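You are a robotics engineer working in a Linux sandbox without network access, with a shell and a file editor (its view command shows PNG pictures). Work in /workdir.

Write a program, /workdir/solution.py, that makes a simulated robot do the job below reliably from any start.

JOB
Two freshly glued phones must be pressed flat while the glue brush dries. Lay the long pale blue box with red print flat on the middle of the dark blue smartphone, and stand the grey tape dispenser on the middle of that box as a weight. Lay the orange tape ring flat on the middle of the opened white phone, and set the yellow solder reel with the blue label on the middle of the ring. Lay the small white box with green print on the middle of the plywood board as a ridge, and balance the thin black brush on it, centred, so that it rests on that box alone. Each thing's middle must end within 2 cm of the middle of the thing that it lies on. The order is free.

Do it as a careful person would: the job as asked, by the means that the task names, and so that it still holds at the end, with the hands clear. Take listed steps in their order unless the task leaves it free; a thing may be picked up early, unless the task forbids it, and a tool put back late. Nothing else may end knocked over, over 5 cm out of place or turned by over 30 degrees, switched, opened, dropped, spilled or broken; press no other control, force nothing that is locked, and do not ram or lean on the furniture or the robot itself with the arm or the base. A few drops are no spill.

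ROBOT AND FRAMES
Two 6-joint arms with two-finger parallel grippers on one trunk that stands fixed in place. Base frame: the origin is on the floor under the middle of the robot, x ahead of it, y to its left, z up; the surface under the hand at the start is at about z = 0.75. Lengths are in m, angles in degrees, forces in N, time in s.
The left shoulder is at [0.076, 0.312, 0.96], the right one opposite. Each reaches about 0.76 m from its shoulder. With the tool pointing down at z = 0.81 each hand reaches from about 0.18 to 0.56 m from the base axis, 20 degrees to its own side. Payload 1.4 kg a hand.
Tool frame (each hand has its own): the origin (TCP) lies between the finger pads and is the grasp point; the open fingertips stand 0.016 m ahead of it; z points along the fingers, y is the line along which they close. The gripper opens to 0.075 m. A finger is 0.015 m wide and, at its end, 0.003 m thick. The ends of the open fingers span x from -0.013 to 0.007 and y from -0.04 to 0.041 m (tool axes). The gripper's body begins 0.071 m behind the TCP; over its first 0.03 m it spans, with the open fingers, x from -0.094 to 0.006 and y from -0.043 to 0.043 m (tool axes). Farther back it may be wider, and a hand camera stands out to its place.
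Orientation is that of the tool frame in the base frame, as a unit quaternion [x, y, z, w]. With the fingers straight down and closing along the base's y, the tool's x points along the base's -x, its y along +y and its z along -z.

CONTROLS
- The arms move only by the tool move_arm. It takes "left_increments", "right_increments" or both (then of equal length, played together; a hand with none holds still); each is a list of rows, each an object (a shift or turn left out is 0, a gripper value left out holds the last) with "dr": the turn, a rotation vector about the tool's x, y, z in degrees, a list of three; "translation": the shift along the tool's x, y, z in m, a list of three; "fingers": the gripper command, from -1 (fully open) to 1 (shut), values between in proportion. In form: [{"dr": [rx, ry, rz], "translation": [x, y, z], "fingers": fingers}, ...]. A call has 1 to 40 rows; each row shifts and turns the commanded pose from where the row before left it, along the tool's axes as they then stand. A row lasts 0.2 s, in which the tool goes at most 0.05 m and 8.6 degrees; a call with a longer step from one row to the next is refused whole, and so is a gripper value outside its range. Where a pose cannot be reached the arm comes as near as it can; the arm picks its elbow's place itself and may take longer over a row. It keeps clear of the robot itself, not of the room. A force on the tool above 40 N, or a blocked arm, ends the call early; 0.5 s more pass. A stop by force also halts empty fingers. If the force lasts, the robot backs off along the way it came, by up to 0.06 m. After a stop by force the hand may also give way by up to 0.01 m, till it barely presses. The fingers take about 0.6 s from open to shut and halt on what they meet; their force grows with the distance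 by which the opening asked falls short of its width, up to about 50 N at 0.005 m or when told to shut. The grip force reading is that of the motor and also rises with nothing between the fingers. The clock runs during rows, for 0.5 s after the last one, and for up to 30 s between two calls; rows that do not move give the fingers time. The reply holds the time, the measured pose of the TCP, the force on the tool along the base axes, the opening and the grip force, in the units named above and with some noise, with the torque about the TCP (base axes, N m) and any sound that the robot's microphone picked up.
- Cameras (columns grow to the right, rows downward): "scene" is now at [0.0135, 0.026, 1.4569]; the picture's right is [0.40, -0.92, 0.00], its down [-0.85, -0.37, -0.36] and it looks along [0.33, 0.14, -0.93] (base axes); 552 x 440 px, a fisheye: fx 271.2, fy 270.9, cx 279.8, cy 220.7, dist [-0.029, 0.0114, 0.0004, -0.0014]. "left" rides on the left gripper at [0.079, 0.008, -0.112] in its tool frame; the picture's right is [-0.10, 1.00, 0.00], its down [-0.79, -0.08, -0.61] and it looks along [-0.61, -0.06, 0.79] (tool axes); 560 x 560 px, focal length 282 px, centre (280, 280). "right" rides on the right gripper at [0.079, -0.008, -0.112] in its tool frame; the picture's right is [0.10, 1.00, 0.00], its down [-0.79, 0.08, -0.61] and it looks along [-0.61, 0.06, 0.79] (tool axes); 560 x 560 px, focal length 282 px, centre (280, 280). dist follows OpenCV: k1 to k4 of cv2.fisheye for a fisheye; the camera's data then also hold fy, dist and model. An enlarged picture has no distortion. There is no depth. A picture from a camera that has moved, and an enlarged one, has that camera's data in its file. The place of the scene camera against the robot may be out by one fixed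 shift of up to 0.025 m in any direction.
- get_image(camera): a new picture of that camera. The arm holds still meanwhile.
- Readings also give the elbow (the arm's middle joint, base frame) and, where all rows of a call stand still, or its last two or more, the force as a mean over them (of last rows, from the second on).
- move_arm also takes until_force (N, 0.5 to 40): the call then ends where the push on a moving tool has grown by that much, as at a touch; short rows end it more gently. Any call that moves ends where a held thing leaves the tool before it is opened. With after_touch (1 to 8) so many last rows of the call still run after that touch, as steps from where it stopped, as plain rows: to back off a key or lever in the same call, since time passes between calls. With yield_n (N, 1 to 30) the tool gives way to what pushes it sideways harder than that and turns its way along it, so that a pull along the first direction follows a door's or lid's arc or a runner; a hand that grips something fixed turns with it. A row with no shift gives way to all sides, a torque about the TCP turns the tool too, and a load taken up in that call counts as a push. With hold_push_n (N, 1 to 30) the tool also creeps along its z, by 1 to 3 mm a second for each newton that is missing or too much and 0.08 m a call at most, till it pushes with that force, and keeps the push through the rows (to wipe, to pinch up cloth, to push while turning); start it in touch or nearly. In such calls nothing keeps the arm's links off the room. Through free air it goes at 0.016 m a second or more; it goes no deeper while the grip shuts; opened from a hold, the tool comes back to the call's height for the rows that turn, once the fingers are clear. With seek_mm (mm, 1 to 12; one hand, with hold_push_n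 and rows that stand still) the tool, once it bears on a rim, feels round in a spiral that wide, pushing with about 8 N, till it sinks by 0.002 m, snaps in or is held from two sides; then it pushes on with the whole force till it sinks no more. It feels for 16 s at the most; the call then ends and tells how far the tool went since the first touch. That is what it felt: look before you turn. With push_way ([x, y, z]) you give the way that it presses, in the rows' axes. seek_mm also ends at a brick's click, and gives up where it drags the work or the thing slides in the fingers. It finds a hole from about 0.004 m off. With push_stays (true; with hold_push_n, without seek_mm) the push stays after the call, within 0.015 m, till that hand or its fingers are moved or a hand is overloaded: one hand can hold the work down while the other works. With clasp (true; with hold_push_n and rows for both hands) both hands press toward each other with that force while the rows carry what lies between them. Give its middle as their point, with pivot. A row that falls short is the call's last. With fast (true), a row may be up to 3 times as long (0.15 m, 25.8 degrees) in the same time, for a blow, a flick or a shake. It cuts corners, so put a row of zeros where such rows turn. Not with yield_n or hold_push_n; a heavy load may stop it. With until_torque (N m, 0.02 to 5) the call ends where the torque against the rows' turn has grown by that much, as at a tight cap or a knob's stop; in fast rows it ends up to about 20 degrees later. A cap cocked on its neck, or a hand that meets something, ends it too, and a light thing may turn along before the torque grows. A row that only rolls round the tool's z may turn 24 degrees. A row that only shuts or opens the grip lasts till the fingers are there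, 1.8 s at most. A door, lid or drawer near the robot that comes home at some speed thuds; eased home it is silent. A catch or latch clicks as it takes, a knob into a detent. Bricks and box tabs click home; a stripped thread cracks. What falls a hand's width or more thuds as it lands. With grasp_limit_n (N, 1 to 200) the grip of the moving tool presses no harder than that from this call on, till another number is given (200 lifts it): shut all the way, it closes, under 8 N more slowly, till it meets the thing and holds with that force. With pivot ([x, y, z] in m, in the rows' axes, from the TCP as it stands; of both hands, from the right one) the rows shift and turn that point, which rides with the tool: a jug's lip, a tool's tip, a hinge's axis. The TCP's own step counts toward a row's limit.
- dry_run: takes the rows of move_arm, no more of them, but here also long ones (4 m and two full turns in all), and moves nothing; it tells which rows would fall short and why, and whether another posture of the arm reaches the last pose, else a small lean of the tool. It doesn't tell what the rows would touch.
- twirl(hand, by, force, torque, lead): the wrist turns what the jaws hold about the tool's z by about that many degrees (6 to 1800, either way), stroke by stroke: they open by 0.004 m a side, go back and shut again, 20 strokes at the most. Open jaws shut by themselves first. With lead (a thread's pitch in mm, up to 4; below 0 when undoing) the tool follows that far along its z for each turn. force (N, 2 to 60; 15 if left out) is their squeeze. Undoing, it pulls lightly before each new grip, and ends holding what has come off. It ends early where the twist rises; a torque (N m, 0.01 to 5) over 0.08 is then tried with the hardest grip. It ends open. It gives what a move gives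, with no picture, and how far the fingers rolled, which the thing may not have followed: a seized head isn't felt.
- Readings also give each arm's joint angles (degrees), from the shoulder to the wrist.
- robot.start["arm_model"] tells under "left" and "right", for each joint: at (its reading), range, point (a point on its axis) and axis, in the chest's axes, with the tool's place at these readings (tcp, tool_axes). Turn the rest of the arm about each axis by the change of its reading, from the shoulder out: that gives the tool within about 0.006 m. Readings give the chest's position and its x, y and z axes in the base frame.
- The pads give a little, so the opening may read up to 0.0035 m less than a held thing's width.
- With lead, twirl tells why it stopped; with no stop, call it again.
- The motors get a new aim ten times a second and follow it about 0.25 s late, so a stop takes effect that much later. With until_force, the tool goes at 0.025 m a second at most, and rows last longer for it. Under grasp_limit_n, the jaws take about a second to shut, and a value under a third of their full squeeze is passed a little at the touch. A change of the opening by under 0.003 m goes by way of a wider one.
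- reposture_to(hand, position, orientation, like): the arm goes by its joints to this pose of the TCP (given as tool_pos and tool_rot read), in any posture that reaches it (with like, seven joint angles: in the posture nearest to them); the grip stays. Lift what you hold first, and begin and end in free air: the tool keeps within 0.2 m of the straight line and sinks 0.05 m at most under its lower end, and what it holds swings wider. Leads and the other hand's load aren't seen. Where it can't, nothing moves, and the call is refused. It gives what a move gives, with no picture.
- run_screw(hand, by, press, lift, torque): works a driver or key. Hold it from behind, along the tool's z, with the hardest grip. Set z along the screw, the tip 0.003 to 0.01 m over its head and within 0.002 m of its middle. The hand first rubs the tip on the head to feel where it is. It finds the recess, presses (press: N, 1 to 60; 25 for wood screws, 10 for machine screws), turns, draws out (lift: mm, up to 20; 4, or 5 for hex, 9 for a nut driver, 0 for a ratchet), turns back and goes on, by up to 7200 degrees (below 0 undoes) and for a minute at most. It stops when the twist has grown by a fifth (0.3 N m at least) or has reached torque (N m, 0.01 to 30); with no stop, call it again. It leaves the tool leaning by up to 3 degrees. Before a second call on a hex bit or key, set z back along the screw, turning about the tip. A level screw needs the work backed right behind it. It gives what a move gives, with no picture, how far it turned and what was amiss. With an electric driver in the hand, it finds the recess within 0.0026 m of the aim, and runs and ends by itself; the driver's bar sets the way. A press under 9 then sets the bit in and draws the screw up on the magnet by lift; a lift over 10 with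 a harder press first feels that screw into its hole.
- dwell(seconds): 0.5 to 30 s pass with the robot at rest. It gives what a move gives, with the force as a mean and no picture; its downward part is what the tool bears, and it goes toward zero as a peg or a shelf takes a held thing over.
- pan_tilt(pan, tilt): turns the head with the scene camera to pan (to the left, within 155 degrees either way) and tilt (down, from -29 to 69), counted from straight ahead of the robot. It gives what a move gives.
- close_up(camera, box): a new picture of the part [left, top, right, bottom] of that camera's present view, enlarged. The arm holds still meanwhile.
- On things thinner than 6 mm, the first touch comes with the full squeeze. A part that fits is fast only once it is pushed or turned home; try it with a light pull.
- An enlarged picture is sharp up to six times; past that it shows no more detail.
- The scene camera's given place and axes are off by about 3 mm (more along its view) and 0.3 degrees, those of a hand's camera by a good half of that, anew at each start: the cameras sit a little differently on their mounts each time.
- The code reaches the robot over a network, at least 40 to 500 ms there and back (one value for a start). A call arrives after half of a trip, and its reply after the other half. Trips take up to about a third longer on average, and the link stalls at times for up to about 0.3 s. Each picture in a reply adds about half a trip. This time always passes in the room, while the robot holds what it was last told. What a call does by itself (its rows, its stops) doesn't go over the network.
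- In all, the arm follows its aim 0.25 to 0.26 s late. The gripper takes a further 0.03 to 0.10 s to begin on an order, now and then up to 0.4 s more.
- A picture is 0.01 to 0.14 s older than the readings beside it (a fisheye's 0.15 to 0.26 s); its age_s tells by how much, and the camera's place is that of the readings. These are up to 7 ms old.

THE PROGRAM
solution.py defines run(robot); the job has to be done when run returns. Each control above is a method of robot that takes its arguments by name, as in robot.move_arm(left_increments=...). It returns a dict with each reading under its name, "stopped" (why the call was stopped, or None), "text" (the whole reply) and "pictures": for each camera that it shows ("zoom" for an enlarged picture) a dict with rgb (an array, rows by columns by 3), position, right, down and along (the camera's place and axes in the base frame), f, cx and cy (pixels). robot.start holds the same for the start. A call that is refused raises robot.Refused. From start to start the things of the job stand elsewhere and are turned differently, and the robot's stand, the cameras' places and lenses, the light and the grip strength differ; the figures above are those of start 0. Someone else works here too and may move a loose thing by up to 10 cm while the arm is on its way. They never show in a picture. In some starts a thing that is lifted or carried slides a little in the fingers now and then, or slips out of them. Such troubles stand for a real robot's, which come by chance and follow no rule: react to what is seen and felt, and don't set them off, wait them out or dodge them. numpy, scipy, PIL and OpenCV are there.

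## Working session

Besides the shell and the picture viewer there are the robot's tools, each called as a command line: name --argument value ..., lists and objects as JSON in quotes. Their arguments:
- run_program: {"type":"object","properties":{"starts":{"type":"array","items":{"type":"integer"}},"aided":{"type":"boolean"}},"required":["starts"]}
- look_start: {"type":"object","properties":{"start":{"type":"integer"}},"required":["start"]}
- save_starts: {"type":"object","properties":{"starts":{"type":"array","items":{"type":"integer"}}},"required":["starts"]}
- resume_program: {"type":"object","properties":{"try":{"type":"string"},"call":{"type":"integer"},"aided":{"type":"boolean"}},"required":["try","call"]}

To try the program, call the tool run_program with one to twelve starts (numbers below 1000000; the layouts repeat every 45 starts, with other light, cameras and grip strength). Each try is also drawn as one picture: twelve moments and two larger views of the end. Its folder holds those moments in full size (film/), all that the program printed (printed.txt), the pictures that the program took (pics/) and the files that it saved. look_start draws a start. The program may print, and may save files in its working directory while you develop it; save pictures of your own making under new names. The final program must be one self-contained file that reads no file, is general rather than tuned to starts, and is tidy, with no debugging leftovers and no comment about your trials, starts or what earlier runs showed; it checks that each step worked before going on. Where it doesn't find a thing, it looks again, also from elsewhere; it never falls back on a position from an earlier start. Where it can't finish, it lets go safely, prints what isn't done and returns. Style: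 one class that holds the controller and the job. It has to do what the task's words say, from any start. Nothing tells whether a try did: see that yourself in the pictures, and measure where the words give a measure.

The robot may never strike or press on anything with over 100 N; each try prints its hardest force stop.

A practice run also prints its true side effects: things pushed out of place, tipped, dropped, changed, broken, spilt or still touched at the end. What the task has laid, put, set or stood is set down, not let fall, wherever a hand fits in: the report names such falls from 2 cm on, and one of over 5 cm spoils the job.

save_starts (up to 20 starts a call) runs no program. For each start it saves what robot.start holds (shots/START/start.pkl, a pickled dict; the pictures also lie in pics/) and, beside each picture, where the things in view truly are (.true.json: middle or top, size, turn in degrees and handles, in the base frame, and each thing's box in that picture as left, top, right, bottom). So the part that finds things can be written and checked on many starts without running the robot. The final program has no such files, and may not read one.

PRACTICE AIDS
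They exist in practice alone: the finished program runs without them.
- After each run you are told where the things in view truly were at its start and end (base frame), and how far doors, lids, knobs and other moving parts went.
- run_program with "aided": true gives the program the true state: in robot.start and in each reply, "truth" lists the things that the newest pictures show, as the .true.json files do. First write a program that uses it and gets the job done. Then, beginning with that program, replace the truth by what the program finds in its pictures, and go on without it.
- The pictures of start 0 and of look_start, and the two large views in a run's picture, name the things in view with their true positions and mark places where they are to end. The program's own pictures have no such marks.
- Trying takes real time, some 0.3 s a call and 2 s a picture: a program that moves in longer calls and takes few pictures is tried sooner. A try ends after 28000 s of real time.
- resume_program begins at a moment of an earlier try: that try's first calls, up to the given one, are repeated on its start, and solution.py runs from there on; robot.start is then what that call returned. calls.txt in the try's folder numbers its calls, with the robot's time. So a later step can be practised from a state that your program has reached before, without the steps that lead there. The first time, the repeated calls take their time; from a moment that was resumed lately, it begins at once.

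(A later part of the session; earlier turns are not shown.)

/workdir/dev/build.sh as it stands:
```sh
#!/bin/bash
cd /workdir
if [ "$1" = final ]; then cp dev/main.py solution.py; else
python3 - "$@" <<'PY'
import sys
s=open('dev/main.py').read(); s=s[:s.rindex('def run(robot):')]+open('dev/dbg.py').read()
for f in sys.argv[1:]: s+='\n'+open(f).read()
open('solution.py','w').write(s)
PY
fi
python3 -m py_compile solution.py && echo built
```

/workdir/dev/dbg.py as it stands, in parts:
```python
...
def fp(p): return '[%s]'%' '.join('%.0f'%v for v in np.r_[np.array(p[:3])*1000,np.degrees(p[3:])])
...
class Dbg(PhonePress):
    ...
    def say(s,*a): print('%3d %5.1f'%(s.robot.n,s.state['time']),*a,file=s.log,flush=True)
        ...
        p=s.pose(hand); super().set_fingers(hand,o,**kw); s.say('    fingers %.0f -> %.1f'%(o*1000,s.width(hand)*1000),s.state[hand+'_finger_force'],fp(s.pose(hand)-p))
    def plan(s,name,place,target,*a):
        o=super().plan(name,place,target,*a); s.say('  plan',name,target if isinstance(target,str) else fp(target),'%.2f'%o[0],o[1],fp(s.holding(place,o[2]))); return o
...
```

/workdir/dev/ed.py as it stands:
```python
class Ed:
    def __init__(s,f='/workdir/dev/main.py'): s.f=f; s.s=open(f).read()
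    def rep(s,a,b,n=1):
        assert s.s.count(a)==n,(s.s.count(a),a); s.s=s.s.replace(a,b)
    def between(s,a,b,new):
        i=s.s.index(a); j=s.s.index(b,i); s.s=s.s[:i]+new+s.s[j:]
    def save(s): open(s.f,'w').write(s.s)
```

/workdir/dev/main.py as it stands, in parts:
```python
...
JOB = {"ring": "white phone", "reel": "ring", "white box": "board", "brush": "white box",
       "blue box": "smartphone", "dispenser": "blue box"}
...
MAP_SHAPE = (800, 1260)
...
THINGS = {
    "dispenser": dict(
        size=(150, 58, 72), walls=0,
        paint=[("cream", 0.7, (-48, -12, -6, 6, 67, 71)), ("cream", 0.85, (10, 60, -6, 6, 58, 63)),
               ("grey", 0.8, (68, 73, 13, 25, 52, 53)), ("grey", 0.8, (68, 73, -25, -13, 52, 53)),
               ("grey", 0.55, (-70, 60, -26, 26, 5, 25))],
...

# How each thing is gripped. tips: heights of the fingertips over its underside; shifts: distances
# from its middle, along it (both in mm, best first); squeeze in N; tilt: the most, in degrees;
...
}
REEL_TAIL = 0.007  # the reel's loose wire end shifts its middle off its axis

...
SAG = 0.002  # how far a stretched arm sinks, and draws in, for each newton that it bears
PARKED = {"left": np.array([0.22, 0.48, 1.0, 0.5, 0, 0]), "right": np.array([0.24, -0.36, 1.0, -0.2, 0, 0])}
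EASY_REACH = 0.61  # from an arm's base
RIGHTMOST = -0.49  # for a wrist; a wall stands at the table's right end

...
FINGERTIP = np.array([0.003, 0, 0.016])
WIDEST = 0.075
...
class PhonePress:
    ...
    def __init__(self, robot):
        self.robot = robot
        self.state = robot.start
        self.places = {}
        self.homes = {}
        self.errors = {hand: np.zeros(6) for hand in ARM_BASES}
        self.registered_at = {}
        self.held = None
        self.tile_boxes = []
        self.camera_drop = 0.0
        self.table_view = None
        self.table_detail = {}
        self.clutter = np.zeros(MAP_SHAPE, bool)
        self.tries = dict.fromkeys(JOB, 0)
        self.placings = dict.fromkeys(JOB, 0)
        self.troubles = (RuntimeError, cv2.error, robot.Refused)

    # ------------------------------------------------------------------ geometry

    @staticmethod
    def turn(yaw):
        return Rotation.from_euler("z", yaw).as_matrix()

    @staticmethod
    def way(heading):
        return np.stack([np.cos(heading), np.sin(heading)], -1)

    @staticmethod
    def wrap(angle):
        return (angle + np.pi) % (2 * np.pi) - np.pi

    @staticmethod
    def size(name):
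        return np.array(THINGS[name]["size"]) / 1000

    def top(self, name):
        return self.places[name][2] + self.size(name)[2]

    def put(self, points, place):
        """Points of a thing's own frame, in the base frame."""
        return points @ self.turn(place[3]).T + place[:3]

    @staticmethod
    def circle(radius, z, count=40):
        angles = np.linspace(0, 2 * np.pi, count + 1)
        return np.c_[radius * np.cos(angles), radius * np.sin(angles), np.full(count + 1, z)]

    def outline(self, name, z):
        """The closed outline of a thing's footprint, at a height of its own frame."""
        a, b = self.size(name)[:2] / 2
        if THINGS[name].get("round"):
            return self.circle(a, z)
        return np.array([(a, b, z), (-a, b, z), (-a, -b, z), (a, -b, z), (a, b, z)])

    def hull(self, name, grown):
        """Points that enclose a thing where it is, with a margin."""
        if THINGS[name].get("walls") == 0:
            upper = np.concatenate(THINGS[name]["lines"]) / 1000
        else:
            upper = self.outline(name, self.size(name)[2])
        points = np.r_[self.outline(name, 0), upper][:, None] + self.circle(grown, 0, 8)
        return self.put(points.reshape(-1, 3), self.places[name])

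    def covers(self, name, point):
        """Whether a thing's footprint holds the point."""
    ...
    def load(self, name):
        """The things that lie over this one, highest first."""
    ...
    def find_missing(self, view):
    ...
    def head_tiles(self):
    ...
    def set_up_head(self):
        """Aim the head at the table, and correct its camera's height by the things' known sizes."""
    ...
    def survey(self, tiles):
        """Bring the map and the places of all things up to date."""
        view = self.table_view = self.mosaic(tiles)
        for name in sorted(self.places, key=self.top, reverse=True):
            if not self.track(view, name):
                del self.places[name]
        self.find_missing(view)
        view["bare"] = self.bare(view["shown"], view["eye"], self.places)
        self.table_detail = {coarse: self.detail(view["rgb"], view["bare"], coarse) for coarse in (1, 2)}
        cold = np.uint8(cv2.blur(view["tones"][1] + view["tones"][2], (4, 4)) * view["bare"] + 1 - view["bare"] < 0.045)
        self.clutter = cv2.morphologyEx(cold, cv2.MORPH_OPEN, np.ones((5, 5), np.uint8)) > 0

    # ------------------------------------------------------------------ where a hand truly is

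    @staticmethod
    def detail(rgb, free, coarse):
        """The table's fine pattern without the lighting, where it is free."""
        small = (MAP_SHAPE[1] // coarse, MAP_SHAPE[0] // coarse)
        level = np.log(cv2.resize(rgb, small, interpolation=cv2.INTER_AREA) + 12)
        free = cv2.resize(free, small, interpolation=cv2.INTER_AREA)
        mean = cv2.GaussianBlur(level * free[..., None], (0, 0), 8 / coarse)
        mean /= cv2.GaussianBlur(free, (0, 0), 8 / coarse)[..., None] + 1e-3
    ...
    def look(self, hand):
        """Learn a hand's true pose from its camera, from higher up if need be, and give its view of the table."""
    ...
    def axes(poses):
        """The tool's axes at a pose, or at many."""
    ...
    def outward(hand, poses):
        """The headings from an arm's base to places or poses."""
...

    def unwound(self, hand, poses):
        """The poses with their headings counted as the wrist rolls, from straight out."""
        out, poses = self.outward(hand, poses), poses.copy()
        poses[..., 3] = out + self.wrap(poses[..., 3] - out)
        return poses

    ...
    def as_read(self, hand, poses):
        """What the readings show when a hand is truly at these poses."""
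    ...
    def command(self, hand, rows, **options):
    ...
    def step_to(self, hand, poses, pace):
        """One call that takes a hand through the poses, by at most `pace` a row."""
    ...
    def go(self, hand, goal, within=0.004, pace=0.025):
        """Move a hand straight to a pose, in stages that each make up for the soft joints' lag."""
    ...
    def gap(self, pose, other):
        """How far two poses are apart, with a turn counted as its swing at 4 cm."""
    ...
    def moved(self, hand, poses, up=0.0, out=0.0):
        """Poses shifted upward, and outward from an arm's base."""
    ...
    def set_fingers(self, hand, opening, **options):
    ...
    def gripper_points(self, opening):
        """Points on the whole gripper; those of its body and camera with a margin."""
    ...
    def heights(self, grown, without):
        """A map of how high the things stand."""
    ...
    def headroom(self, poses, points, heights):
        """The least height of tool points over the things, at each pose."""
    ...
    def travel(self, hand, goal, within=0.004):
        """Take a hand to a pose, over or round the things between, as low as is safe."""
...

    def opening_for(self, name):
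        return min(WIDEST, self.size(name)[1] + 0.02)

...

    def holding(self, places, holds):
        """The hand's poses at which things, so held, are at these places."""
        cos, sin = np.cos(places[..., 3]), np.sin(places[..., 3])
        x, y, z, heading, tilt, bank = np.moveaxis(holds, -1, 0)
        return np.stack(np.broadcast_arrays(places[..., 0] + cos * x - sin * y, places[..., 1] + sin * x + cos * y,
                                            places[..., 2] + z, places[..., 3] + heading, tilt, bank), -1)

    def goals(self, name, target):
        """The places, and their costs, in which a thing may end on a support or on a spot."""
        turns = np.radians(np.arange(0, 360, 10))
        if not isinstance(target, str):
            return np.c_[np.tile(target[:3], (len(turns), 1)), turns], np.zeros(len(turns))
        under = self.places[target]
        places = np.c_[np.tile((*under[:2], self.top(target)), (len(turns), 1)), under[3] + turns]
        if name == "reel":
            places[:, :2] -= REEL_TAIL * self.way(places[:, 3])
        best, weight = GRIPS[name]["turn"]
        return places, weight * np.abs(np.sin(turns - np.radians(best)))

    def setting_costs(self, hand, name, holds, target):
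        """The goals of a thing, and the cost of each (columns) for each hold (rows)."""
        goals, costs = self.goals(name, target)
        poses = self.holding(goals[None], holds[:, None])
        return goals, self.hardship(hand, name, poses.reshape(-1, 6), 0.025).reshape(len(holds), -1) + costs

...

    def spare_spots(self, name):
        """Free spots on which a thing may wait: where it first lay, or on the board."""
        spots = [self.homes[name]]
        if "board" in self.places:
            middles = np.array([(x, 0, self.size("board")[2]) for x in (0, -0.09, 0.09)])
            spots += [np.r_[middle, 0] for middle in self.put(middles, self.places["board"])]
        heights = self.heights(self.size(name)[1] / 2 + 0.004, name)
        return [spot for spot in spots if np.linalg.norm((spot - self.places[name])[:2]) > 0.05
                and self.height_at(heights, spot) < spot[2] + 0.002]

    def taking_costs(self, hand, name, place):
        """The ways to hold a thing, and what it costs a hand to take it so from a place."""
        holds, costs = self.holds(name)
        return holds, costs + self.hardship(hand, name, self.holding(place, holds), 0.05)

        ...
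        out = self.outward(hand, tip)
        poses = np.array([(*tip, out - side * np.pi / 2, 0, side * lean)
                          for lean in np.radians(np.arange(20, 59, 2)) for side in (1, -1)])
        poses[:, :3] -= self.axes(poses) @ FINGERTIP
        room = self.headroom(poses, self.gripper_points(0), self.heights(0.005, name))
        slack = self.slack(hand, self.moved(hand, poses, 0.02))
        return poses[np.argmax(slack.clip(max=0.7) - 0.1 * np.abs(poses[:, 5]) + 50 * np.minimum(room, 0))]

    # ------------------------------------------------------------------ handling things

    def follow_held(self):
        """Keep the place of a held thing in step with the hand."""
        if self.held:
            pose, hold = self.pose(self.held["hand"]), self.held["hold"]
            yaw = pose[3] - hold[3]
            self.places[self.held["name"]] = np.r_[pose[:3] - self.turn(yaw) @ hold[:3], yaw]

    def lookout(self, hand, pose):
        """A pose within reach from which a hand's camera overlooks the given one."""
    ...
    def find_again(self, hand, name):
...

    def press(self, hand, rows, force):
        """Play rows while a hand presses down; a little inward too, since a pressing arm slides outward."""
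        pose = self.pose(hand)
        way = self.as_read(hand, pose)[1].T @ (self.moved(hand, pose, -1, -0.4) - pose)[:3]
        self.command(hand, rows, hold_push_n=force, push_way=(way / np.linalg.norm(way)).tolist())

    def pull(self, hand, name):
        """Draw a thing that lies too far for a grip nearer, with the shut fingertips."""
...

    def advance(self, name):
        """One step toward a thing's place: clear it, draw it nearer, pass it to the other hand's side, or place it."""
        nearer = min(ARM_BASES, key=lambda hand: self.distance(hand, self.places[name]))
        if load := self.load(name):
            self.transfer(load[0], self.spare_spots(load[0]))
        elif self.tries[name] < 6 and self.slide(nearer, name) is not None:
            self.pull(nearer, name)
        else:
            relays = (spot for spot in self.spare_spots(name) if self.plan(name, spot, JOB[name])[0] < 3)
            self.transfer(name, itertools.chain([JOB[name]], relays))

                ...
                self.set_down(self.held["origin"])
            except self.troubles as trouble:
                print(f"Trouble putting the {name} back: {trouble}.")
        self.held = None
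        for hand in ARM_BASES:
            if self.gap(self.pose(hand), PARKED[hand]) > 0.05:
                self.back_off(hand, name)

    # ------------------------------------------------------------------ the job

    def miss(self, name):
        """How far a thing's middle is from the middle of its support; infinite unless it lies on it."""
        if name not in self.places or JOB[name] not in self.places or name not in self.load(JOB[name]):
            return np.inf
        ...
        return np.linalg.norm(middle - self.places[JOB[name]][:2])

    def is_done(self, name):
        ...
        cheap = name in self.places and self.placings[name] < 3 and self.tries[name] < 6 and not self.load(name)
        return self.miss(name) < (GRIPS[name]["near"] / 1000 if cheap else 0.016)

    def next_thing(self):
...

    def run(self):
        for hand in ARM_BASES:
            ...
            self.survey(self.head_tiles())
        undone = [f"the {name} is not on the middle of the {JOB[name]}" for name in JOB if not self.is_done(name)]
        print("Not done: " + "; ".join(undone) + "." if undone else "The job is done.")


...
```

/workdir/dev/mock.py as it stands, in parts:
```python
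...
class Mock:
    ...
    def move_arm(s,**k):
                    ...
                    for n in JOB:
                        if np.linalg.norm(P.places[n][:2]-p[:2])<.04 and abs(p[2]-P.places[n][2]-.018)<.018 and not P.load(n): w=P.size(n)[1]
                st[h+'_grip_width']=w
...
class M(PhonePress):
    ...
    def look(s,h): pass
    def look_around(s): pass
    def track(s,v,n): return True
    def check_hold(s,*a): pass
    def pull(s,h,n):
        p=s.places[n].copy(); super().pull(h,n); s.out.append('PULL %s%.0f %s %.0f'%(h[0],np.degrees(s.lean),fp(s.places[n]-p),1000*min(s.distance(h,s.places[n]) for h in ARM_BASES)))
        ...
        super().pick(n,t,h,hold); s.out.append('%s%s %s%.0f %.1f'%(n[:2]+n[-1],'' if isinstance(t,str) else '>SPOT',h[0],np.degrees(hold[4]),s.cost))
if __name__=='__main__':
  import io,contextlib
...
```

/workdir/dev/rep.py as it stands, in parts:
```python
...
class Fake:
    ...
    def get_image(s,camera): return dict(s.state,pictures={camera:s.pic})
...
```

```bash
cd /workdir; cp dev/main.py dev/main_v2.py; cat > /tmp/e1.py <<'EOF'
import sys; sys.path.insert(0,'/workdir/dev')
from ed import Ed
e=Ed()
e.between("# How each thing is gripped.","REEL_TAIL =",'''# How things are gripped, in mm, degrees and N. width: what lies between the fingers; tips: heights of
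# the fingertips over the underside, best first; shifts: distances from the middle, along the thing;
# rim: the radius at which its wall is pinched instead; tilt, bank: the most; cost: of choosing this grip.
USUAL = dict(shifts=(0,), rim=0, squeeze=20, tilt=45, bank=0, weight=0, cost=0)
GRIPS = (
    dict(USUAL, name="ring", width=52, tips=(3,)),
    dict(USUAL, name="ring", width=10, tips=(0,), rim=20, bank=45, cost=0.6),
    dict(USUAL, name="reel", width=52, tips=(3,), squeeze=25, weight=1),
    dict(USUAL, name="white box", width=40, tips=(6, 12), shifts=(0, -18, 18), tilt=40),
    dict(USUAL, name="brush", width=10, tips=(0,), shifts=(0, 15, 30), tilt=40),
    dict(USUAL, name="blue box", width=50, tips=(5, 11), shifts=(0, -20, 20)),
    dict(USUAL, name="dispenser", width=58, tips=(13, 18), squeeze=200, weight=6),
)
# A thing's best yaw on its support, in degrees, and how much that matters.
TURNS = {"brush": (90, 1), "blue box": (0, 0.6), "dispenser": (0, 1)}
# The miss, in mm, beyond which a thing is worth placing again.
NEAR = {"ring": 9, "reel": 8, "white box": 9, "brush": 9, "blue box": 9, "dispenser": 13}
''')
e.rep('''EASY_REACH = 0.61  # from an arm's base
''','''SEARCH_POSES = ((0.38, 0.9), (0.38, 0.1), (0.38, -0.6), (0.52, -0.45), (0.52, 0.15))  # distance, heading (left arm)
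''')
e.rep('''        self.clutter = np.zeros(MAP_SHAPE, bool)
''','')
e.between('''        cold = np.uint8(cv2.blur(''','''
    # ------------------------------------------------------------------ where a hand truly is''','')
e.between('''    @staticmethod
    def distance(hand, place):''','''    def unwound(''','')
e.between('''    def opening_for(self, name):''','''    def holding(self, places, holds):''','''    @staticmethod
    def opening_for(grip):
        return min(WIDEST, grip["width"] / 1000 + (0.015 if grip["rim"] else 0.02))

    def hardship(self, hand, grip, poses, lift):
        """The cost of poses in which a hand grips or releases a thing and lifts; infinite where it can't."""
        sag = SAG * grip["weight"]
        slack = np.minimum(self.slack(hand, poses), self.slack(hand, self.moved(hand, poses, lift + sag, sag)))
        costs = np.full(len(poses), np.inf)
        if (slack > 0).any():
            poses = poses[slack > 0]
            room = self.headroom(poses, self.gripper_points(self.opening_for(grip)), self.heights(0.002, grip["name"]))
            roll = self.wrap(poses[:, 3] - self.outward(hand, poses))
            costs[slack > 0] = (2 * (1 - slack[slack > 0].clip(0, 1)) ** 2 + 0.15 * roll ** 2
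                                + np.where(room < -0.012, np.inf, -500 * np.minimum(room + 0.001, 0)))
        return costs

    def holds(self, grip):
        """The hand's poses, in a thing's own frame, that give a grip, and their costs."""
        headings = np.arange(0, 360, 10 if THINGS[grip["name"]].get("round") else 180)
        banks = np.arange(-grip["bank"], grip["bank"] + 1, 2)
        ways = np.meshgrid(grip["shifts"], grip["tips"], headings, np.arange(-30, grip["tilt"] + 1, 5), banks)
        shift, tip, *angles = (way.ravel() for way in ways)
        heading, tilt, bank = np.radians(angles)
        height = tip / 1000 + 0.004 * np.abs(np.sin(tilt)) + (self.opening_for(grip) / 2 + 0.003) * np.abs(np.sin(bank))
        holds = np.c_[shift / 1000, 0 * shift, height, heading, tilt, bank]
        holds[:, :2] += grip["rim"] / 1000 * self.way(heading - np.sign(bank) * np.pi / 2)
        holds[:, :3] -= self.axes(holds) @ FINGERTIP
        costs = 2 * (tilt - 0.3) ** 2 + 6 * bank ** 2 + np.abs(shift) / 30 + (tip - grip["tips"][0]) / 20
        return holds, costs + grip["cost"]

    def levelled(self, holds):
        """Holds without their bank: a pinched wall lines up with the fingers, and turns with them."""
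        level = holds * (1, 1, 1, 1, 1, 0)
        level[..., :3] += (self.axes(holds) - self.axes(level)) @ FINGERTIP
        return level

''')
e.rep('''        best, weight = GRIPS[name]["turn"]
''','''        best, weight = TURNS.get(name, (0, 0))
''')
e.between('''    def setting_costs(self''','''    def spare_spots(self''','''    def setting_costs(self, hand, grip, holds, target):
        """The goals of a thing, and the cost of each (columns) for each hold (rows)."""
        goals, costs = self.goals(grip["name"], target)
        poses = self.holding(goals[None], holds[:, None])
        return goals, self.hardship(hand, grip, poses.reshape(-1, 6), 0.025).reshape(len(holds), -1) + costs

    def best_hold(self, hand, grip, place, target, like=None):
        """The cheapest (cost, hold) for taking a thing from a place to a target; like a pose, if one is given."""
        holds, costs = self.holds(grip)
        poses = self.holding(place, holds)
        costs += self.hardship(hand, grip, poses, 0.05)
        if like is not None:
            costs += 2 * np.abs(self.wrap(poses - like)[:, 3:]).sum(1)
        best = np.argsort(costs)[:300]
        goals, more = self.setting_costs(hand, grip, self.levelled(holds[best]), target)
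        costs = costs[best] + (more + 0.1 * np.abs(self.wrap(goals[:, 3] - place[3]))).min(1)
        return costs.min(), holds[best[costs.argmin()]]

    def plan(self, name, place, target):
        """The cheapest (cost, hold, hand, grip) for taking a thing from a place to a target."""
        return min(((*self.best_hold(hand, grip, place, target), hand, grip)
                    for hand in ARM_BASES for grip in GRIPS if grip["name"] == name), key=lambda option: option[0])

''')
e.between('''    def taking_costs(self''','''    # ------------------------------------------------------------------ handling things''','')
e.between('''    def press(self, hand, rows, force):''','''    # ------------------------------------------------------------------ the job''','''    def press(self, hand, force, rows=6):
        """Let a hand sink till it presses; a little inward too, since a pressing arm slides outward."""
        pose = self.pose(hand)
        way = self.as_read(hand, pose)[1].T @ (self.moved(hand, pose, -1, -0.4) - pose)[:3]
        self.command(hand, [{}] * rows, hold_push_n=force, push_way=(way / np.linalg.norm(way)).tolist())

    def approach(self, hand, grip, hold, target):
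        """Bring the open fingers round a thing, aiming anew at each look on the way down; gives the hold."""
        name = grip["name"]
        self.set_fingers(hand, self.opening_for(grip))
        pose = self.holding(self.places[name], hold)
        self.travel(hand, self.lookout(hand, pose), 0.01)
        for _ in range(6):
            self.find_again(hand, name)
            cost, hold = self.best_hold(hand, grip, self.places[name], target, pose)
            if cost == np.inf:
                raise RuntimeError(f"the {hand} hand cannot take the {name} from where it is")
            pose = self.holding(self.places[name], hold)
            above = self.moved(hand, pose, self.size(name)[2] + 0.018 - grip["tips"][0] / 1000)
            if self.gap(self.pose(hand), above) < 0.007:
                self.go(hand, self.moved(hand, pose, 0.001 if grip["tips"][0] else 0.003), 0.002, 0.012)
                return hold
            self.travel(hand, above, 0.002)
        raise RuntimeError(f"the {hand} hand does not come to rest over the {name}")

    def pick(self, hand, grip, hold):
        """Shut the fingers on a thing, check that they have it, and lift it."""
        name, width = grip["name"], grip["width"] / 1000
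        for opening in (width + 0.006, 0) if grip["rim"] else (0,):
            if not grip["tips"][0]:
                self.press(hand, 2)
            self.set_fingers(hand, opening, grasp_limit_n=grip["squeeze"])
        if abs(self.width(hand) - width) > 0.006:
            raise RuntimeError(f"the fingers did not close on the {name}")
        pose, place = self.pose(hand), self.places[name]
        heading = pose[3] - place[3] if THINGS[name].get("round") else hold[3]
        ahead = (pose[:2] - place[:2]) @ self.way(pose[3])
        spot = ahead * self.way(heading) + grip["rim"] / 1000 * self.way(heading - np.sign(hold[5]) * np.pi / 2)
        height = self.levelled(pose)[2] - place[2]
        self.held = dict(name=name, hand=hand, grip=grip, origin=place, hold=np.r_[spot, height, heading, pose[4], 0])
        sag = SAG * grip["weight"]
        self.step_to(hand, self.moved(hand, pose, sag + 0.008, sag)[None], 0.008)
        self.go(hand, self.moved(hand, pose, 0.02), 0.006, 0.012)

    def set_down(self, target):
        """Carry the held thing over its target, aiming anew at each look, and set it down."""
        name, hand, grip, hold = (self.held[key] for key in ("name", "hand", "grip", "hold"))
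        for looks in range(6):
            goals, costs = self.setting_costs(hand, grip, hold[None], target)
            costs = costs[0] + (2 if looks else 0.1) * np.abs(self.wrap(goals[:, 3] - self.places[name][3]))
            if costs.min() == np.inf:
                raise RuntimeError(f"the {hand} hand cannot bring the {name} to its place")
            goal = goals[costs.argmin()]
            pose = self.holding(goal, hold)
            if looks and self.gap(self.pose(hand), self.moved(hand, pose, 0.02)) < 0.008:
                break
            self.travel(hand, self.moved(hand, pose, 0.02), 0.003)
            if isinstance(target, str):
                self.find_again(hand, target)
            else:
                self.look(hand)
        else:
            raise RuntimeError(f"the {name} does not come to rest over its place")
        self.go(hand, self.moved(hand, pose, 0.005), 0.002, 0.01)
        self.release(goal[2])

    def release(self, level):
        """Lower the held thing until it stands, let go of it and lift the hand clear."""
        name, hand, grip = (self.held[key] for key in ("name", "hand", "grip"))
        self.press(hand, 2 + grip["weight"] / 2, 6 + grip["weight"])
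        self.places[name][2] = level
        self.held = None
        self.set_fingers(hand, self.opening_for(grip))
        self.go(hand, self.moved(hand, self.pose(hand), self.size(name)[2] + 0.02), 0.012, 0.02)

    def transfer(self, name, targets):
        """Bring a thing to the first of the targets that a hand can serve with ease, or else to the easiest."""
        plans = []
        for target in targets:
            plans.append((*self.plan(name, self.places[name], target), target))
            if plans[-1][0] < 5:
                break
        cost, hold, hand, grip, target = min(plans, key=lambda plan: plan[0], default=(np.inf,) * 5)
        if cost == np.inf:
            raise RuntimeError(f"no hand can bring the {name} to its place")
        self.working = hand, grip
        self.pick(hand, grip, self.approach(hand, grip, hold, target))
        self.set_down(target)
        self.placings[name] += isinstance(target, str)

    def advance(self, name):
        """One step toward a thing's place: clear it, pass it to the other hand's side, or place it."""
        if load := self.load(name):
            self.transfer(load[0], self.spare_spots(load[0]))
        else:
            relays = (spot for spot in self.spare_spots(name) if self.plan(name, spot, JOB[name])[0] < 3)
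            self.transfer(name, itertools.chain([JOB[name]], relays))

    def recover(self):
        """After a trouble: put back what is still held, open the fingers and lift the hand clear."""
        hand, grip = self.working
        if self.held and self.width(hand) > grip["width"] / 1000 - 0.006:
            self.attempt(self.set_down, self.held["origin"])
        self.held = None
        self.set_fingers(hand, max(self.opening_for(grip), self.width(hand)))
        self.go(hand, self.moved(hand, self.pose(hand), self.size(grip["name"])[2] + 0.02), 0.012, 0.02)

''')
e.rep('''(GRIPS[name]["near"] / 1000 if cheap''','''(NEAR[name] / 1000 if cheap''')
e.between('''    def run(self):''','''        undone = [''','''    def attempt(self, step, *arguments):
        """Whether a step went through; a trouble is told and ends the step alone."""
        try:
            step(*arguments)
        except (RuntimeError, ValueError, cv2.error, self.robot.Refused) as trouble:
            print(f"Trouble: {trouble}.")
            return False
        return True

    def look_around(self, hand):
        """Search the table for missing things with a hand's camera, from several sides."""
        for distance, heading in SEARCH_POSES:
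            if len(self.places) < len(THINGS):
                heading *= np.sign(ARM_BASES[hand][1])
                spot = ARM_BASES[hand][:2] + distance * self.way(heading)
                self.travel(hand, np.r_[spot, 0.9, heading, 0.8 * distance, 0], 0.02)
                self.find_missing(self.look(hand))

    def take_stock(self):
        """Look the table over with the hands out of the way, and from elsewhere if something is missing."""
        for hand in ARM_BASES:
            self.attempt(self.park, hand)
        self.survey(self.head_tiles() if self.tile_boxes else self.set_up_head())
        if len(self.places) < len(THINGS) and self.searches < 4:
            self.searches += 1
            for hand in ARM_BASES:
                self.attempt(self.look_around, hand)
                self.attempt(self.park, hand)

    def run(self):
        self.attempt(self.take_stock)
        while name := self.next_thing():
            self.tries[name] += 1
            self.working = None
            if not self.attempt(self.advance, name) and self.working:
                self.attempt(self.recover)
            self.attempt(self.take_stock)
''')
e.rep('''        self.troubles = (RuntimeError, cv2.error, robot.Refused)
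''','''        self.searches = 0
''')
e.rep('''        self.held = None
        self.tile_boxes''','''        self.working = None
        self.held = None
        self.tile_boxes''')
e.save()
e=Ed('/workdir/dev/dbg.py')
e.between("    def plan(s,name,place,target,*a):","    def advance(",'''    def best_hold(s,hand,grip,place,target,*a):
        o=super().best_hold(hand,grip,place,target,*a)
        if o[0]<99: s.say('  plan',grip['name'],'RIM' if grip['rim'] else '',target if isinstance(target,str) else fp(target),'%.2f'%o[0],hand,fp(s.holding(place,o[1])))
        return o
    def look_around(s,hand): s.say('LOOK AROUND',hand); super().look_around(hand)
''')
e.save()
e=Ed('/workdir/dev/mock.py')
e.rep("w=P.size(n)[1]","w=P.working[1]['width']/1000")
e.rep("<.04 and abs","<.045 and abs")
e.between("    def pull(s,h,n):","if __name__",'''    def look_around(s,h): pass
    def best_hold(s,*a):
        o=super().best_hold(*a); s.cost=o[0]; return o
    def approach(s,h,g,hold,t):
        s.t=t; return super().approach(h,g,hold,t)
    def pick(s,h,g,hold):
        n=g['name']; super().pick(h,g,hold); s.out.append('%s%s %s%.0f%s %.1f'%(n[:2]+n[-1],'' if isinstance(s.t,str) else '>SPOT',h[0],np.degrees(hold[4]),' RIM%.0f'%np.degrees(hold[5]) if g['rim'] else '',s.cost))
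''')
e.rep("    def look_around(s): pass\n","")
e.save()
EOF
python3 /tmp/e1.py; cd dev; time python3 mock.py "[0,6,44,34,39,35,16,41,8,32,25,24,38,40,2,36,18,12]"; python3 mock.py "[0,41]" "[0.005,-0.047,0.02,-0.005,-0.016,0.01]"
```

```text
0 rig l45 RIM39 4.3|rel r25 0.0|whx r15 0.3|brh r15 0.3|blx l25 0.6|dir l35 0.5 w0.5 
6 rig l45 RIM33 3.4|rel r15 0.0|whx l30 0.2|brh r15 0.1|blx l15 0.5|dir l25 0.4 w0.5 
44 rig l45 RIM31 3.1|rel r15 0.0|whx l30 0.2|brh r15 0.1|blx l15 0.5|dir l15 0.4 w0.5 
34 rig l45 RIM27 2.6|rel r15 0.0|whx r15 0.4|brh r15 0.3|blx r40 0.5|dir l25 0.4 w0.5 
39 rig>SPOT l45 RIM25 2.5|rig r35 0.2|rel r35 0.2|whx r20 0.4|brh r15 0.3|blx l30 1.0|dir l35 0.3 w0.5 
35 rig l45 RIM25 2.4|rel r20 0.0|whx l30 0.2|brh r15 0.1|blx l15 0.6|dir l15 0.4 w0.5 
16 rig l45 RIM23 2.3|rel r20 0.0|whx l15 0.1|brh r15 0.1|blx l15 0.6|dir l15 0.4 w0.5 
41 rig r45 RIM23 2.2|rel r40 0.3|whx r25 0.4|brh r35 0.7|blx l30 0.8|dir l35 0.5 w0.2 
8 rig>SPOT l45 RIM23 2.1|rig r30 0.1|rel r35 0.2|whx r15 0.4|brh r15 0.3|blx l35 0.9|dir l40 0.4 w0.5 
32 rig l45 RIM19 1.8|rel r15 0.0|whx r15 0.3|brh r15 0.3|blx l15 0.4|dir l25 0.4 w0.5 
25 rig>SPOT l45 RIM17 1.7|rig r30 0.1|rel r35 0.2|whx r15 0.4|brh r15 0.3|blx l30 1.5|dir l35 0.3 w0.5 
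24 rig>SPOT l45 RIM15 1.6|rig r35 0.2|rel r35 0.2|whx r15 0.4|brh r15 0.3|blx l30 1.2|dir l35 0.3 w0.5 
38 rig>SPOT l45 RIM13 1.5|rig r30 0.1|rel r35 0.2|whx r15 0.5|brh r15 0.3|blx l25 2.1|dir l35 0.2 w0.3 
40 rig r45 RIM9 1.3|rel r35 0.2|whx r15 0.4|brh r15 0.3|blx l35 0.8|dir l40 0.4 w0.5 
2 rig r45 0.7|rel r25 0.0|whx r15 0.5|brh r15 0.4|blx l30 0.5|dir l35 0.6 w0.4 
36 rig r45 RIM21 2.0|rel r25 0.0|whx r15 0.4|brh r15 0.3|blx l30 0.7|dir l35 0.6 w0.5 
18 rig r45 0.7|rel r25 0.0|whx r15 0.4|brh r15 0.3|blx l25 0.6|dir l35 0.4 w0.1 
12 rig l40 0.3|rel r30 0.1|whx r15 0.3|brh r30 0.4|blx l20 0.9|dir l30 0.4 w0.5 
0 rig l45 RIM43 4.9|rel r30 0.1|whx r15 0.3|brh r15 0.3|blx l30 0.7|dir l35 0.6 w0.5 
41 rig r45 RIM31 3.1|rel r40 0.4|whx r30 0.4|brh r35 0.8|blx l35 0.9|dir l35 0.6 w0.3 
real	0m41.178s
user	0m40.761s
sys	0m0.484s
```

```bash
cd /workdir; cat > dev/x_ring.py <<'EOF'
JOB={"ring":"white phone"}
class X(Dbg):
    def peek(s, hand, tag):
        o=s.robot.get_image(camera=hand); p=s.pose(hand); tip=p[:3]+s.axes(p)@FINGERTIP
        import PIL.Image; PIL.Image.fromarray(o['pictures'][hand]['rgb']).save('peek_%03d_%s.png'%(s.robot.n,tag))
        t=s.robot.truth['ring']; c=np.array(t['centre'])*1000+np.r_[s.off,0]
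        s.say('   PEEK',tag,'tip',tip*1000,np.degrees(p[3:]),'ring',c,'rel',(c-tip*1000)@s.turn(p[3]))
    def set_fingers(s,hand,o,**kw):
        if kw and o: s.peek(hand,'pressed')
        super().set_fingers(hand,o,**kw)
        if kw: s.peek(hand,'closed')
    def pick(s,hand,*a):
        s.peek(hand,'down'); super().pick(hand,*a); s.peek(hand,'lifted')
    def release(s,l):
        s.peek(s.held['hand'],'over'); super().release(l)
def run(robot): X(robot).run()
EOF
dev/build.sh dev/x_ring.py
```

```text
built
```

run_program --starts '[0,6,41,8]' --aided true

```text
start 0: the program ran to its end; ended at 121 s after 84 calls; force stops 0; side effects: none; picture: runs/016_start0/film.png
truly, at the start (base frame, m): blue cable box middle [0.483, 0.219, 0.762], turned 90.0 degrees; blue smartphone middle [0.56, 0.117, 0.754], turned 180.0 degrees; tape dispenser middle [0.426, 0.404, 0.786], turned -180.0 degrees; heat tape roll middle [0.765, 0.092, 0.756], turned 174.0 degrees; opened white phone middle [0.58, -0.1, 0.753], turned 90.0 degrees; small white cable box middle [0.497, -0.13, 0.765], turned 90.0 degrees; plywood work board middle [0.393, 0.001, 0.754], turned 93.0 degrees; black board brush middle [0.437, -0.365, 0.758], turned 180.0 degrees; red screwdriver middle [0.4, 0.511, 0.756], turned 90.0 degrees; phone battery middle [0.58, -0.128, 0.754], turned 91.0 degrees; tweezers leg middle [0.323, -0.45, 0.754], turned to -0.0 degrees (shut 0.0, open 5.0); steel tweezers middle [0.317, -0.44, 0.754], turned 90.0 degrees; pale phone mid-frame middle [0.42, -0.45, 0.753], turned 90.0 degrees
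truly, at the end (base frame, m): blue cable box middle [0.483, 0.219, 0.762], turned 90.0 degrees; blue smartphone middle [0.56, 0.117, 0.754], turned 180.0 degrees; tape dispenser middle [0.426, 0.404, 0.786], turned -180.0 degrees; heat tape roll middle [0.784, 0.095, 0.756], turned 172.0 degrees; opened white phone middle [0.58, -0.1, 0.753], turned 90.0 degrees; solder reel middle [0.63, -0.231, 0.763], turned 90.0 degrees; small white cable box middle [0.497, -0.13, 0.765], turned 90.0 degrees; plywood work board middle [0.393, 0.001, 0.754], turned 93.0 degrees; black board brush middle [0.437, -0.365, 0.758], turned 180.0 degrees; steel tweezers middle [0.317, -0.44, 0.754], turned 90.0 degrees; tweezers leg middle [0.323, -0.45, 0.754], turned to -0.0 degrees (shut 0.0, open 5.0); red screwdriver middle [0.4, 0.511, 0.756], turned 90.0 degrees; pale phone mid-frame middle [0.42, -0.45, 0.753], turned 90.0 degrees; white adaptor box middle [0.565, -0.55, 0.78], turned 86.0 degrees
truly, parts that move: tweezers leg turns from 0 (shut) to 5 (open) degrees: -0 at the start, -0 to -0 on the way, -0 at the end
Trouble: the fingers did not close on the ring.
Trouble: no hand can bring the ring to its place.
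Trouble: no hand can bring the ring to its place.
Trouble: no hand can bring the ring to its place.
Trouble: no hand can bring the ring to its place.
Trouble: no hand can bring the ring to its place.
Trouble: no hand can bring the ring to its place.
Trouble: no hand can bring the ring to its place.
Not done: the ring is not on the middle of the white phone.

start 6: the program ran to its end; ended at 102 s after 62 calls; force stops 0; side effects: none; picture: runs/016_start6/film.png
truly, at the start (base frame, m): blue cable box middle [0.403, 0.23, 0.762], turned 90.0 degrees; blue smartphone middle [0.51, 0.067, 0.754], turned 180.0 degrees; tape dispenser middle [0.405, 0.348, 0.786], turned -180.0 degrees; heat tape roll middle [0.73, 0.034, 0.756], turned 0.0 degrees; opened white phone middle [0.53, -0.15, 0.753], turned 90.0 degrees; solder reel middle [0.58, -0.281, 0.763], turned 90.0 degrees; small white cable box middle [0.275, -0.233, 0.765], turned 90.0 degrees; plywood work board middle [0.385, -0.089, 0.754], turned 84.0 degrees; black board brush middle [0.442, -0.368, 0.758], turned 180.0 degrees; phone battery middle [0.53, -0.178, 0.754], turned 91.0 degrees; dark phone mid-frame middle [0.64, 0.195, 0.753], turned 82.0 degrees; pale phone mid-frame middle [0.37, -0.5, 0.753], turned 90.0 degrees; red screwdriver middle [0.35, 0.461, 0.756], turned 90.0 degrees; iron stand middle [0.733, -0.153, 0.792], turned 90.0 degrees; steel parts dish middle [0.692, -0.312, 0.757], turned 90.0 degrees; blue main board middle [0.735, -0.07, 0.751], turned 62.0 degrees
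truly, at the end (base frame, m): blue cable box middle [0.403, 0.23, 0.762], turned 90.0 degrees; blue smartphone middle [0.51, 0.067, 0.754], turned 180.0 degrees; tape dispenser middle [0.405, 0.348, 0.786], turned -180.0 degrees; heat tape roll middle [0.527, -0.145, 0.762], turned 17.0 degrees; opened white phone middle [0.53, -0.15, 0.753], turned 90.0 degrees; solder reel middle [0.58, -0.281, 0.763], turned 90.0 degrees; small white cable box middle [0.275, -0.233, 0.765], turned 90.0 degrees; plywood work board middle [0.385, -0.089, 0.754], turned 84.0 degrees; black board brush middle [0.442, -0.368, 0.758], turned 180.0 degrees; red screwdriver middle [0.35, 0.461, 0.756], turned 90.0 degrees; steel tweezers middle [0.267, -0.49, 0.754], turned 90.0 degrees; tweezers leg middle [0.273, -0.5, 0.754], turned to -0.0 degrees (shut 0.0, open 5.0); pale phone mid-frame middle [0.37, -0.5, 0.753], turned 90.0 degrees; phone battery middle [0.53, -0.178, 0.754], turned 91.0 degrees; white adaptor box middle [0.515, -0.6, 0.78], turned 86.0 degrees; far board screw middle [0.504, -0.092, 0.756], turned to 0.0 degrees (shut 0.0, open 360.0)
truly, parts that move: tweezers leg turns from 0 (shut) to 5 (open) degrees: -0 at the start, -0 to -0 on the way, -0 at the end; far board screw turns from 0 (shut) to 360 (open) degrees: 0 at the start, 0 to 0 on the way, 0 at the end; near board screw turns from 0 (shut) to 360 (open) degrees: 0 at the start, 0 to 0 on the way, 0 at the end
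The job is done.

start 41: the program ran to its end; ended at 80 s after 55 calls; force stops 0; side effects: none; picture: runs/016_start41/film.png
truly, at the start (base frame, m): blue cable box middle [0.38, 0.227, 0.762], turned 90.0 degrees; blue smartphone middle [0.61, 0.168, 0.754], turned -180.0 degrees; tape dispenser middle [0.557, 0.327, 0.786], turned -180.0 degrees; heat tape roll middle [0.697, -0.022, 0.756], turned -7.0 degrees; opened white phone middle [0.63, -0.05, 0.753], turned 90.0 degrees; solder reel middle [0.68, -0.181, 0.763], turned 90.0 degrees; small white cable box middle [0.487, -0.199, 0.765], turned 90.0 degrees; plywood work board middle [0.5, 0.05, 0.754], turned 90.0 degrees; black board brush middle [0.456, -0.277, 0.758], turned -180.0 degrees; steel tweezers middle [0.367, -0.39, 0.754], turned 90.0 degrees; tweezers leg middle [0.373, -0.4, 0.754], turned to -0.0 degrees (shut 0.0, open 5.0); phone battery middle [0.63, -0.078, 0.754], turned 92.0 degrees; pale phone mid-frame middle [0.47, -0.4, 0.753], turned 90.0 degrees; dark phone mid-frame middle [0.74, 0.295, 0.753], turned 82.0 degrees
truly, at the end (base frame, m): blue cable box middle [0.38, 0.227, 0.762], turned 90.0 degrees; blue smartphone middle [0.61, 0.168, 0.754], turned -180.0 degrees; tape dispenser middle [0.557, 0.327, 0.786], turned -180.0 degrees; heat tape roll middle [0.635, -0.044, 0.762], turned 7.0 degrees; opened white phone middle [0.63, -0.05, 0.753], turned 90.0 degrees; solder reel middle [0.68, -0.181, 0.763], turned 90.0 degrees; small white cable box middle [0.487, -0.199, 0.765], turned 90.0 degrees; plywood work board middle [0.5, 0.05, 0.754], turned 90.0 degrees; black board brush middle [0.456, -0.277, 0.758], turned -180.0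 degrees; steel tweezers middle [0.367, -0.39, 0.754], turned 90.0 degrees; tweezers leg middle [0.373, -0.4, 0.754], turned to -0.0 degrees (shut 0.0, open 5.0); pale phone mid-frame middle [0.47, -0.4, 0.753], turned 90.0 degrees; red screwdriver middle [0.45, 0.561, 0.756], turned 90.0 degrees; white adaptor box middle [0.615, -0.5, 0.78], turned 86.0 degrees
truly, parts that move: tweezers leg turns from 0 (shut) to 5 (open) degrees: -0 at the start, -0 to -0 on the way, -0 at the end; phone power key slides from 0 (shut) to 1 (open) mm: -0 at the start, -0 to -0 on the way, -0 at the end; near board screw turns from 0 (shut) to 360 (open) degrees: 0 at the start, 0 to 0 on the way, 0 at the end; far board screw turns from 0 (shut) to 360 (open) degrees: 0 at the start, 0 to 0 on the way, 0 at the end
Trouble: the white phone is not where it was.
Trouble: the right hand cannot bring the ring to its place.
The job is done.

start 8: the program ran to its end; ended at 155 s after 134 calls; force stops 0; side effects: none; picture: runs/016_start8/film.png
truly, at the start (base frame, m): blue cable box middle [0.445, 0.163, 0.762], turned 90.0 degrees; blue smartphone middle [0.61, 0.067, 0.754], turned 180.0 degrees; tape dispenser middle [0.568, 0.36, 0.791], turned -180.0 degrees; heat tape roll middle [0.715, 0.072, 0.756], turned 156.0 degrees; opened white phone middle [0.63, -0.15, 0.753], turned 90.0 degrees; solder reel middle [0.68, -0.281, 0.763], turned 90.0 degrees; small white cable box middle [0.457, -0.269, 0.765], turned 90.0 degrees; plywood work board middle [0.408, -0.064, 0.754], turned -83.0 degrees; black board brush middle [0.542, -0.4, 0.758], turned 180.0 degrees; red screwdriver middle [0.45, 0.461, 0.756], turned 90.0 degrees; dark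 phone mid-frame middle [0.74, 0.195, 0.753], turned 82.0 degrees; phone battery middle [0.63, -0.178, 0.754], turned 91.0 degrees; steel tweezers middle [0.367, -0.49, 0.754], turned 90.0 degrees; tweezers leg middle [0.373, -0.5, 0.754], turned to -0.0 degrees (shut 0.0, open 5.0)
truly, at the end (base frame, m): blue cable box middle [0.445, 0.163, 0.762], turned 90.0 degrees; blue smartphone middle [0.61, 0.067, 0.754], turned 180.0 degrees; tape dispenser middle [0.568, 0.36, 0.791], turned -180.0 degrees; heat tape roll middle [0.632, -0.15, 0.762], turned 169.0 degrees; opened white phone middle [0.63, -0.15, 0.753], turned 90.0 degrees; solder reel middle [0.68, -0.281, 0.763], turned 90.0 degrees; small white cable box middle [0.457, -0.269, 0.765], turned 90.0 degrees; plywood work board middle [0.408, -0.064, 0.754], turned -83.0 degrees; black board brush middle [0.542, -0.4, 0.758], turned 180.0 degrees; steel tweezers middle [0.367, -0.49, 0.754], turned 90.0 degrees; tweezers leg middle [0.373, -0.5, 0.754], turned to -0.0 degrees (shut 0.0, open 5.0); red screwdriver middle [0.45, 0.461, 0.756], turned 90.0 degrees; pale phone mid-frame middle [0.47, -0.5, 0.753], turned 90.0 degrees
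truly, parts that move: tweezers leg turns from 0 (shut) to 5 (open) degrees: -0 at the start, -0 to -0 on the way, -0 at the end; near board screw turns from 0 (shut) to 360 (open) degrees: 0 at the start, 0 to 0 on the way, 0 at the end; phone louder key slides from 0 (shut) to 1 (open) mm: -0 at the start, -0 to -0 on the way, -0 at the end; far board screw turns from 0 (shut) to 360 (open) degrees: 0 at the start, 0 to 0 on the way, 0 at the end
Trouble: the fingers did not close on the ring.
The job is done.
```

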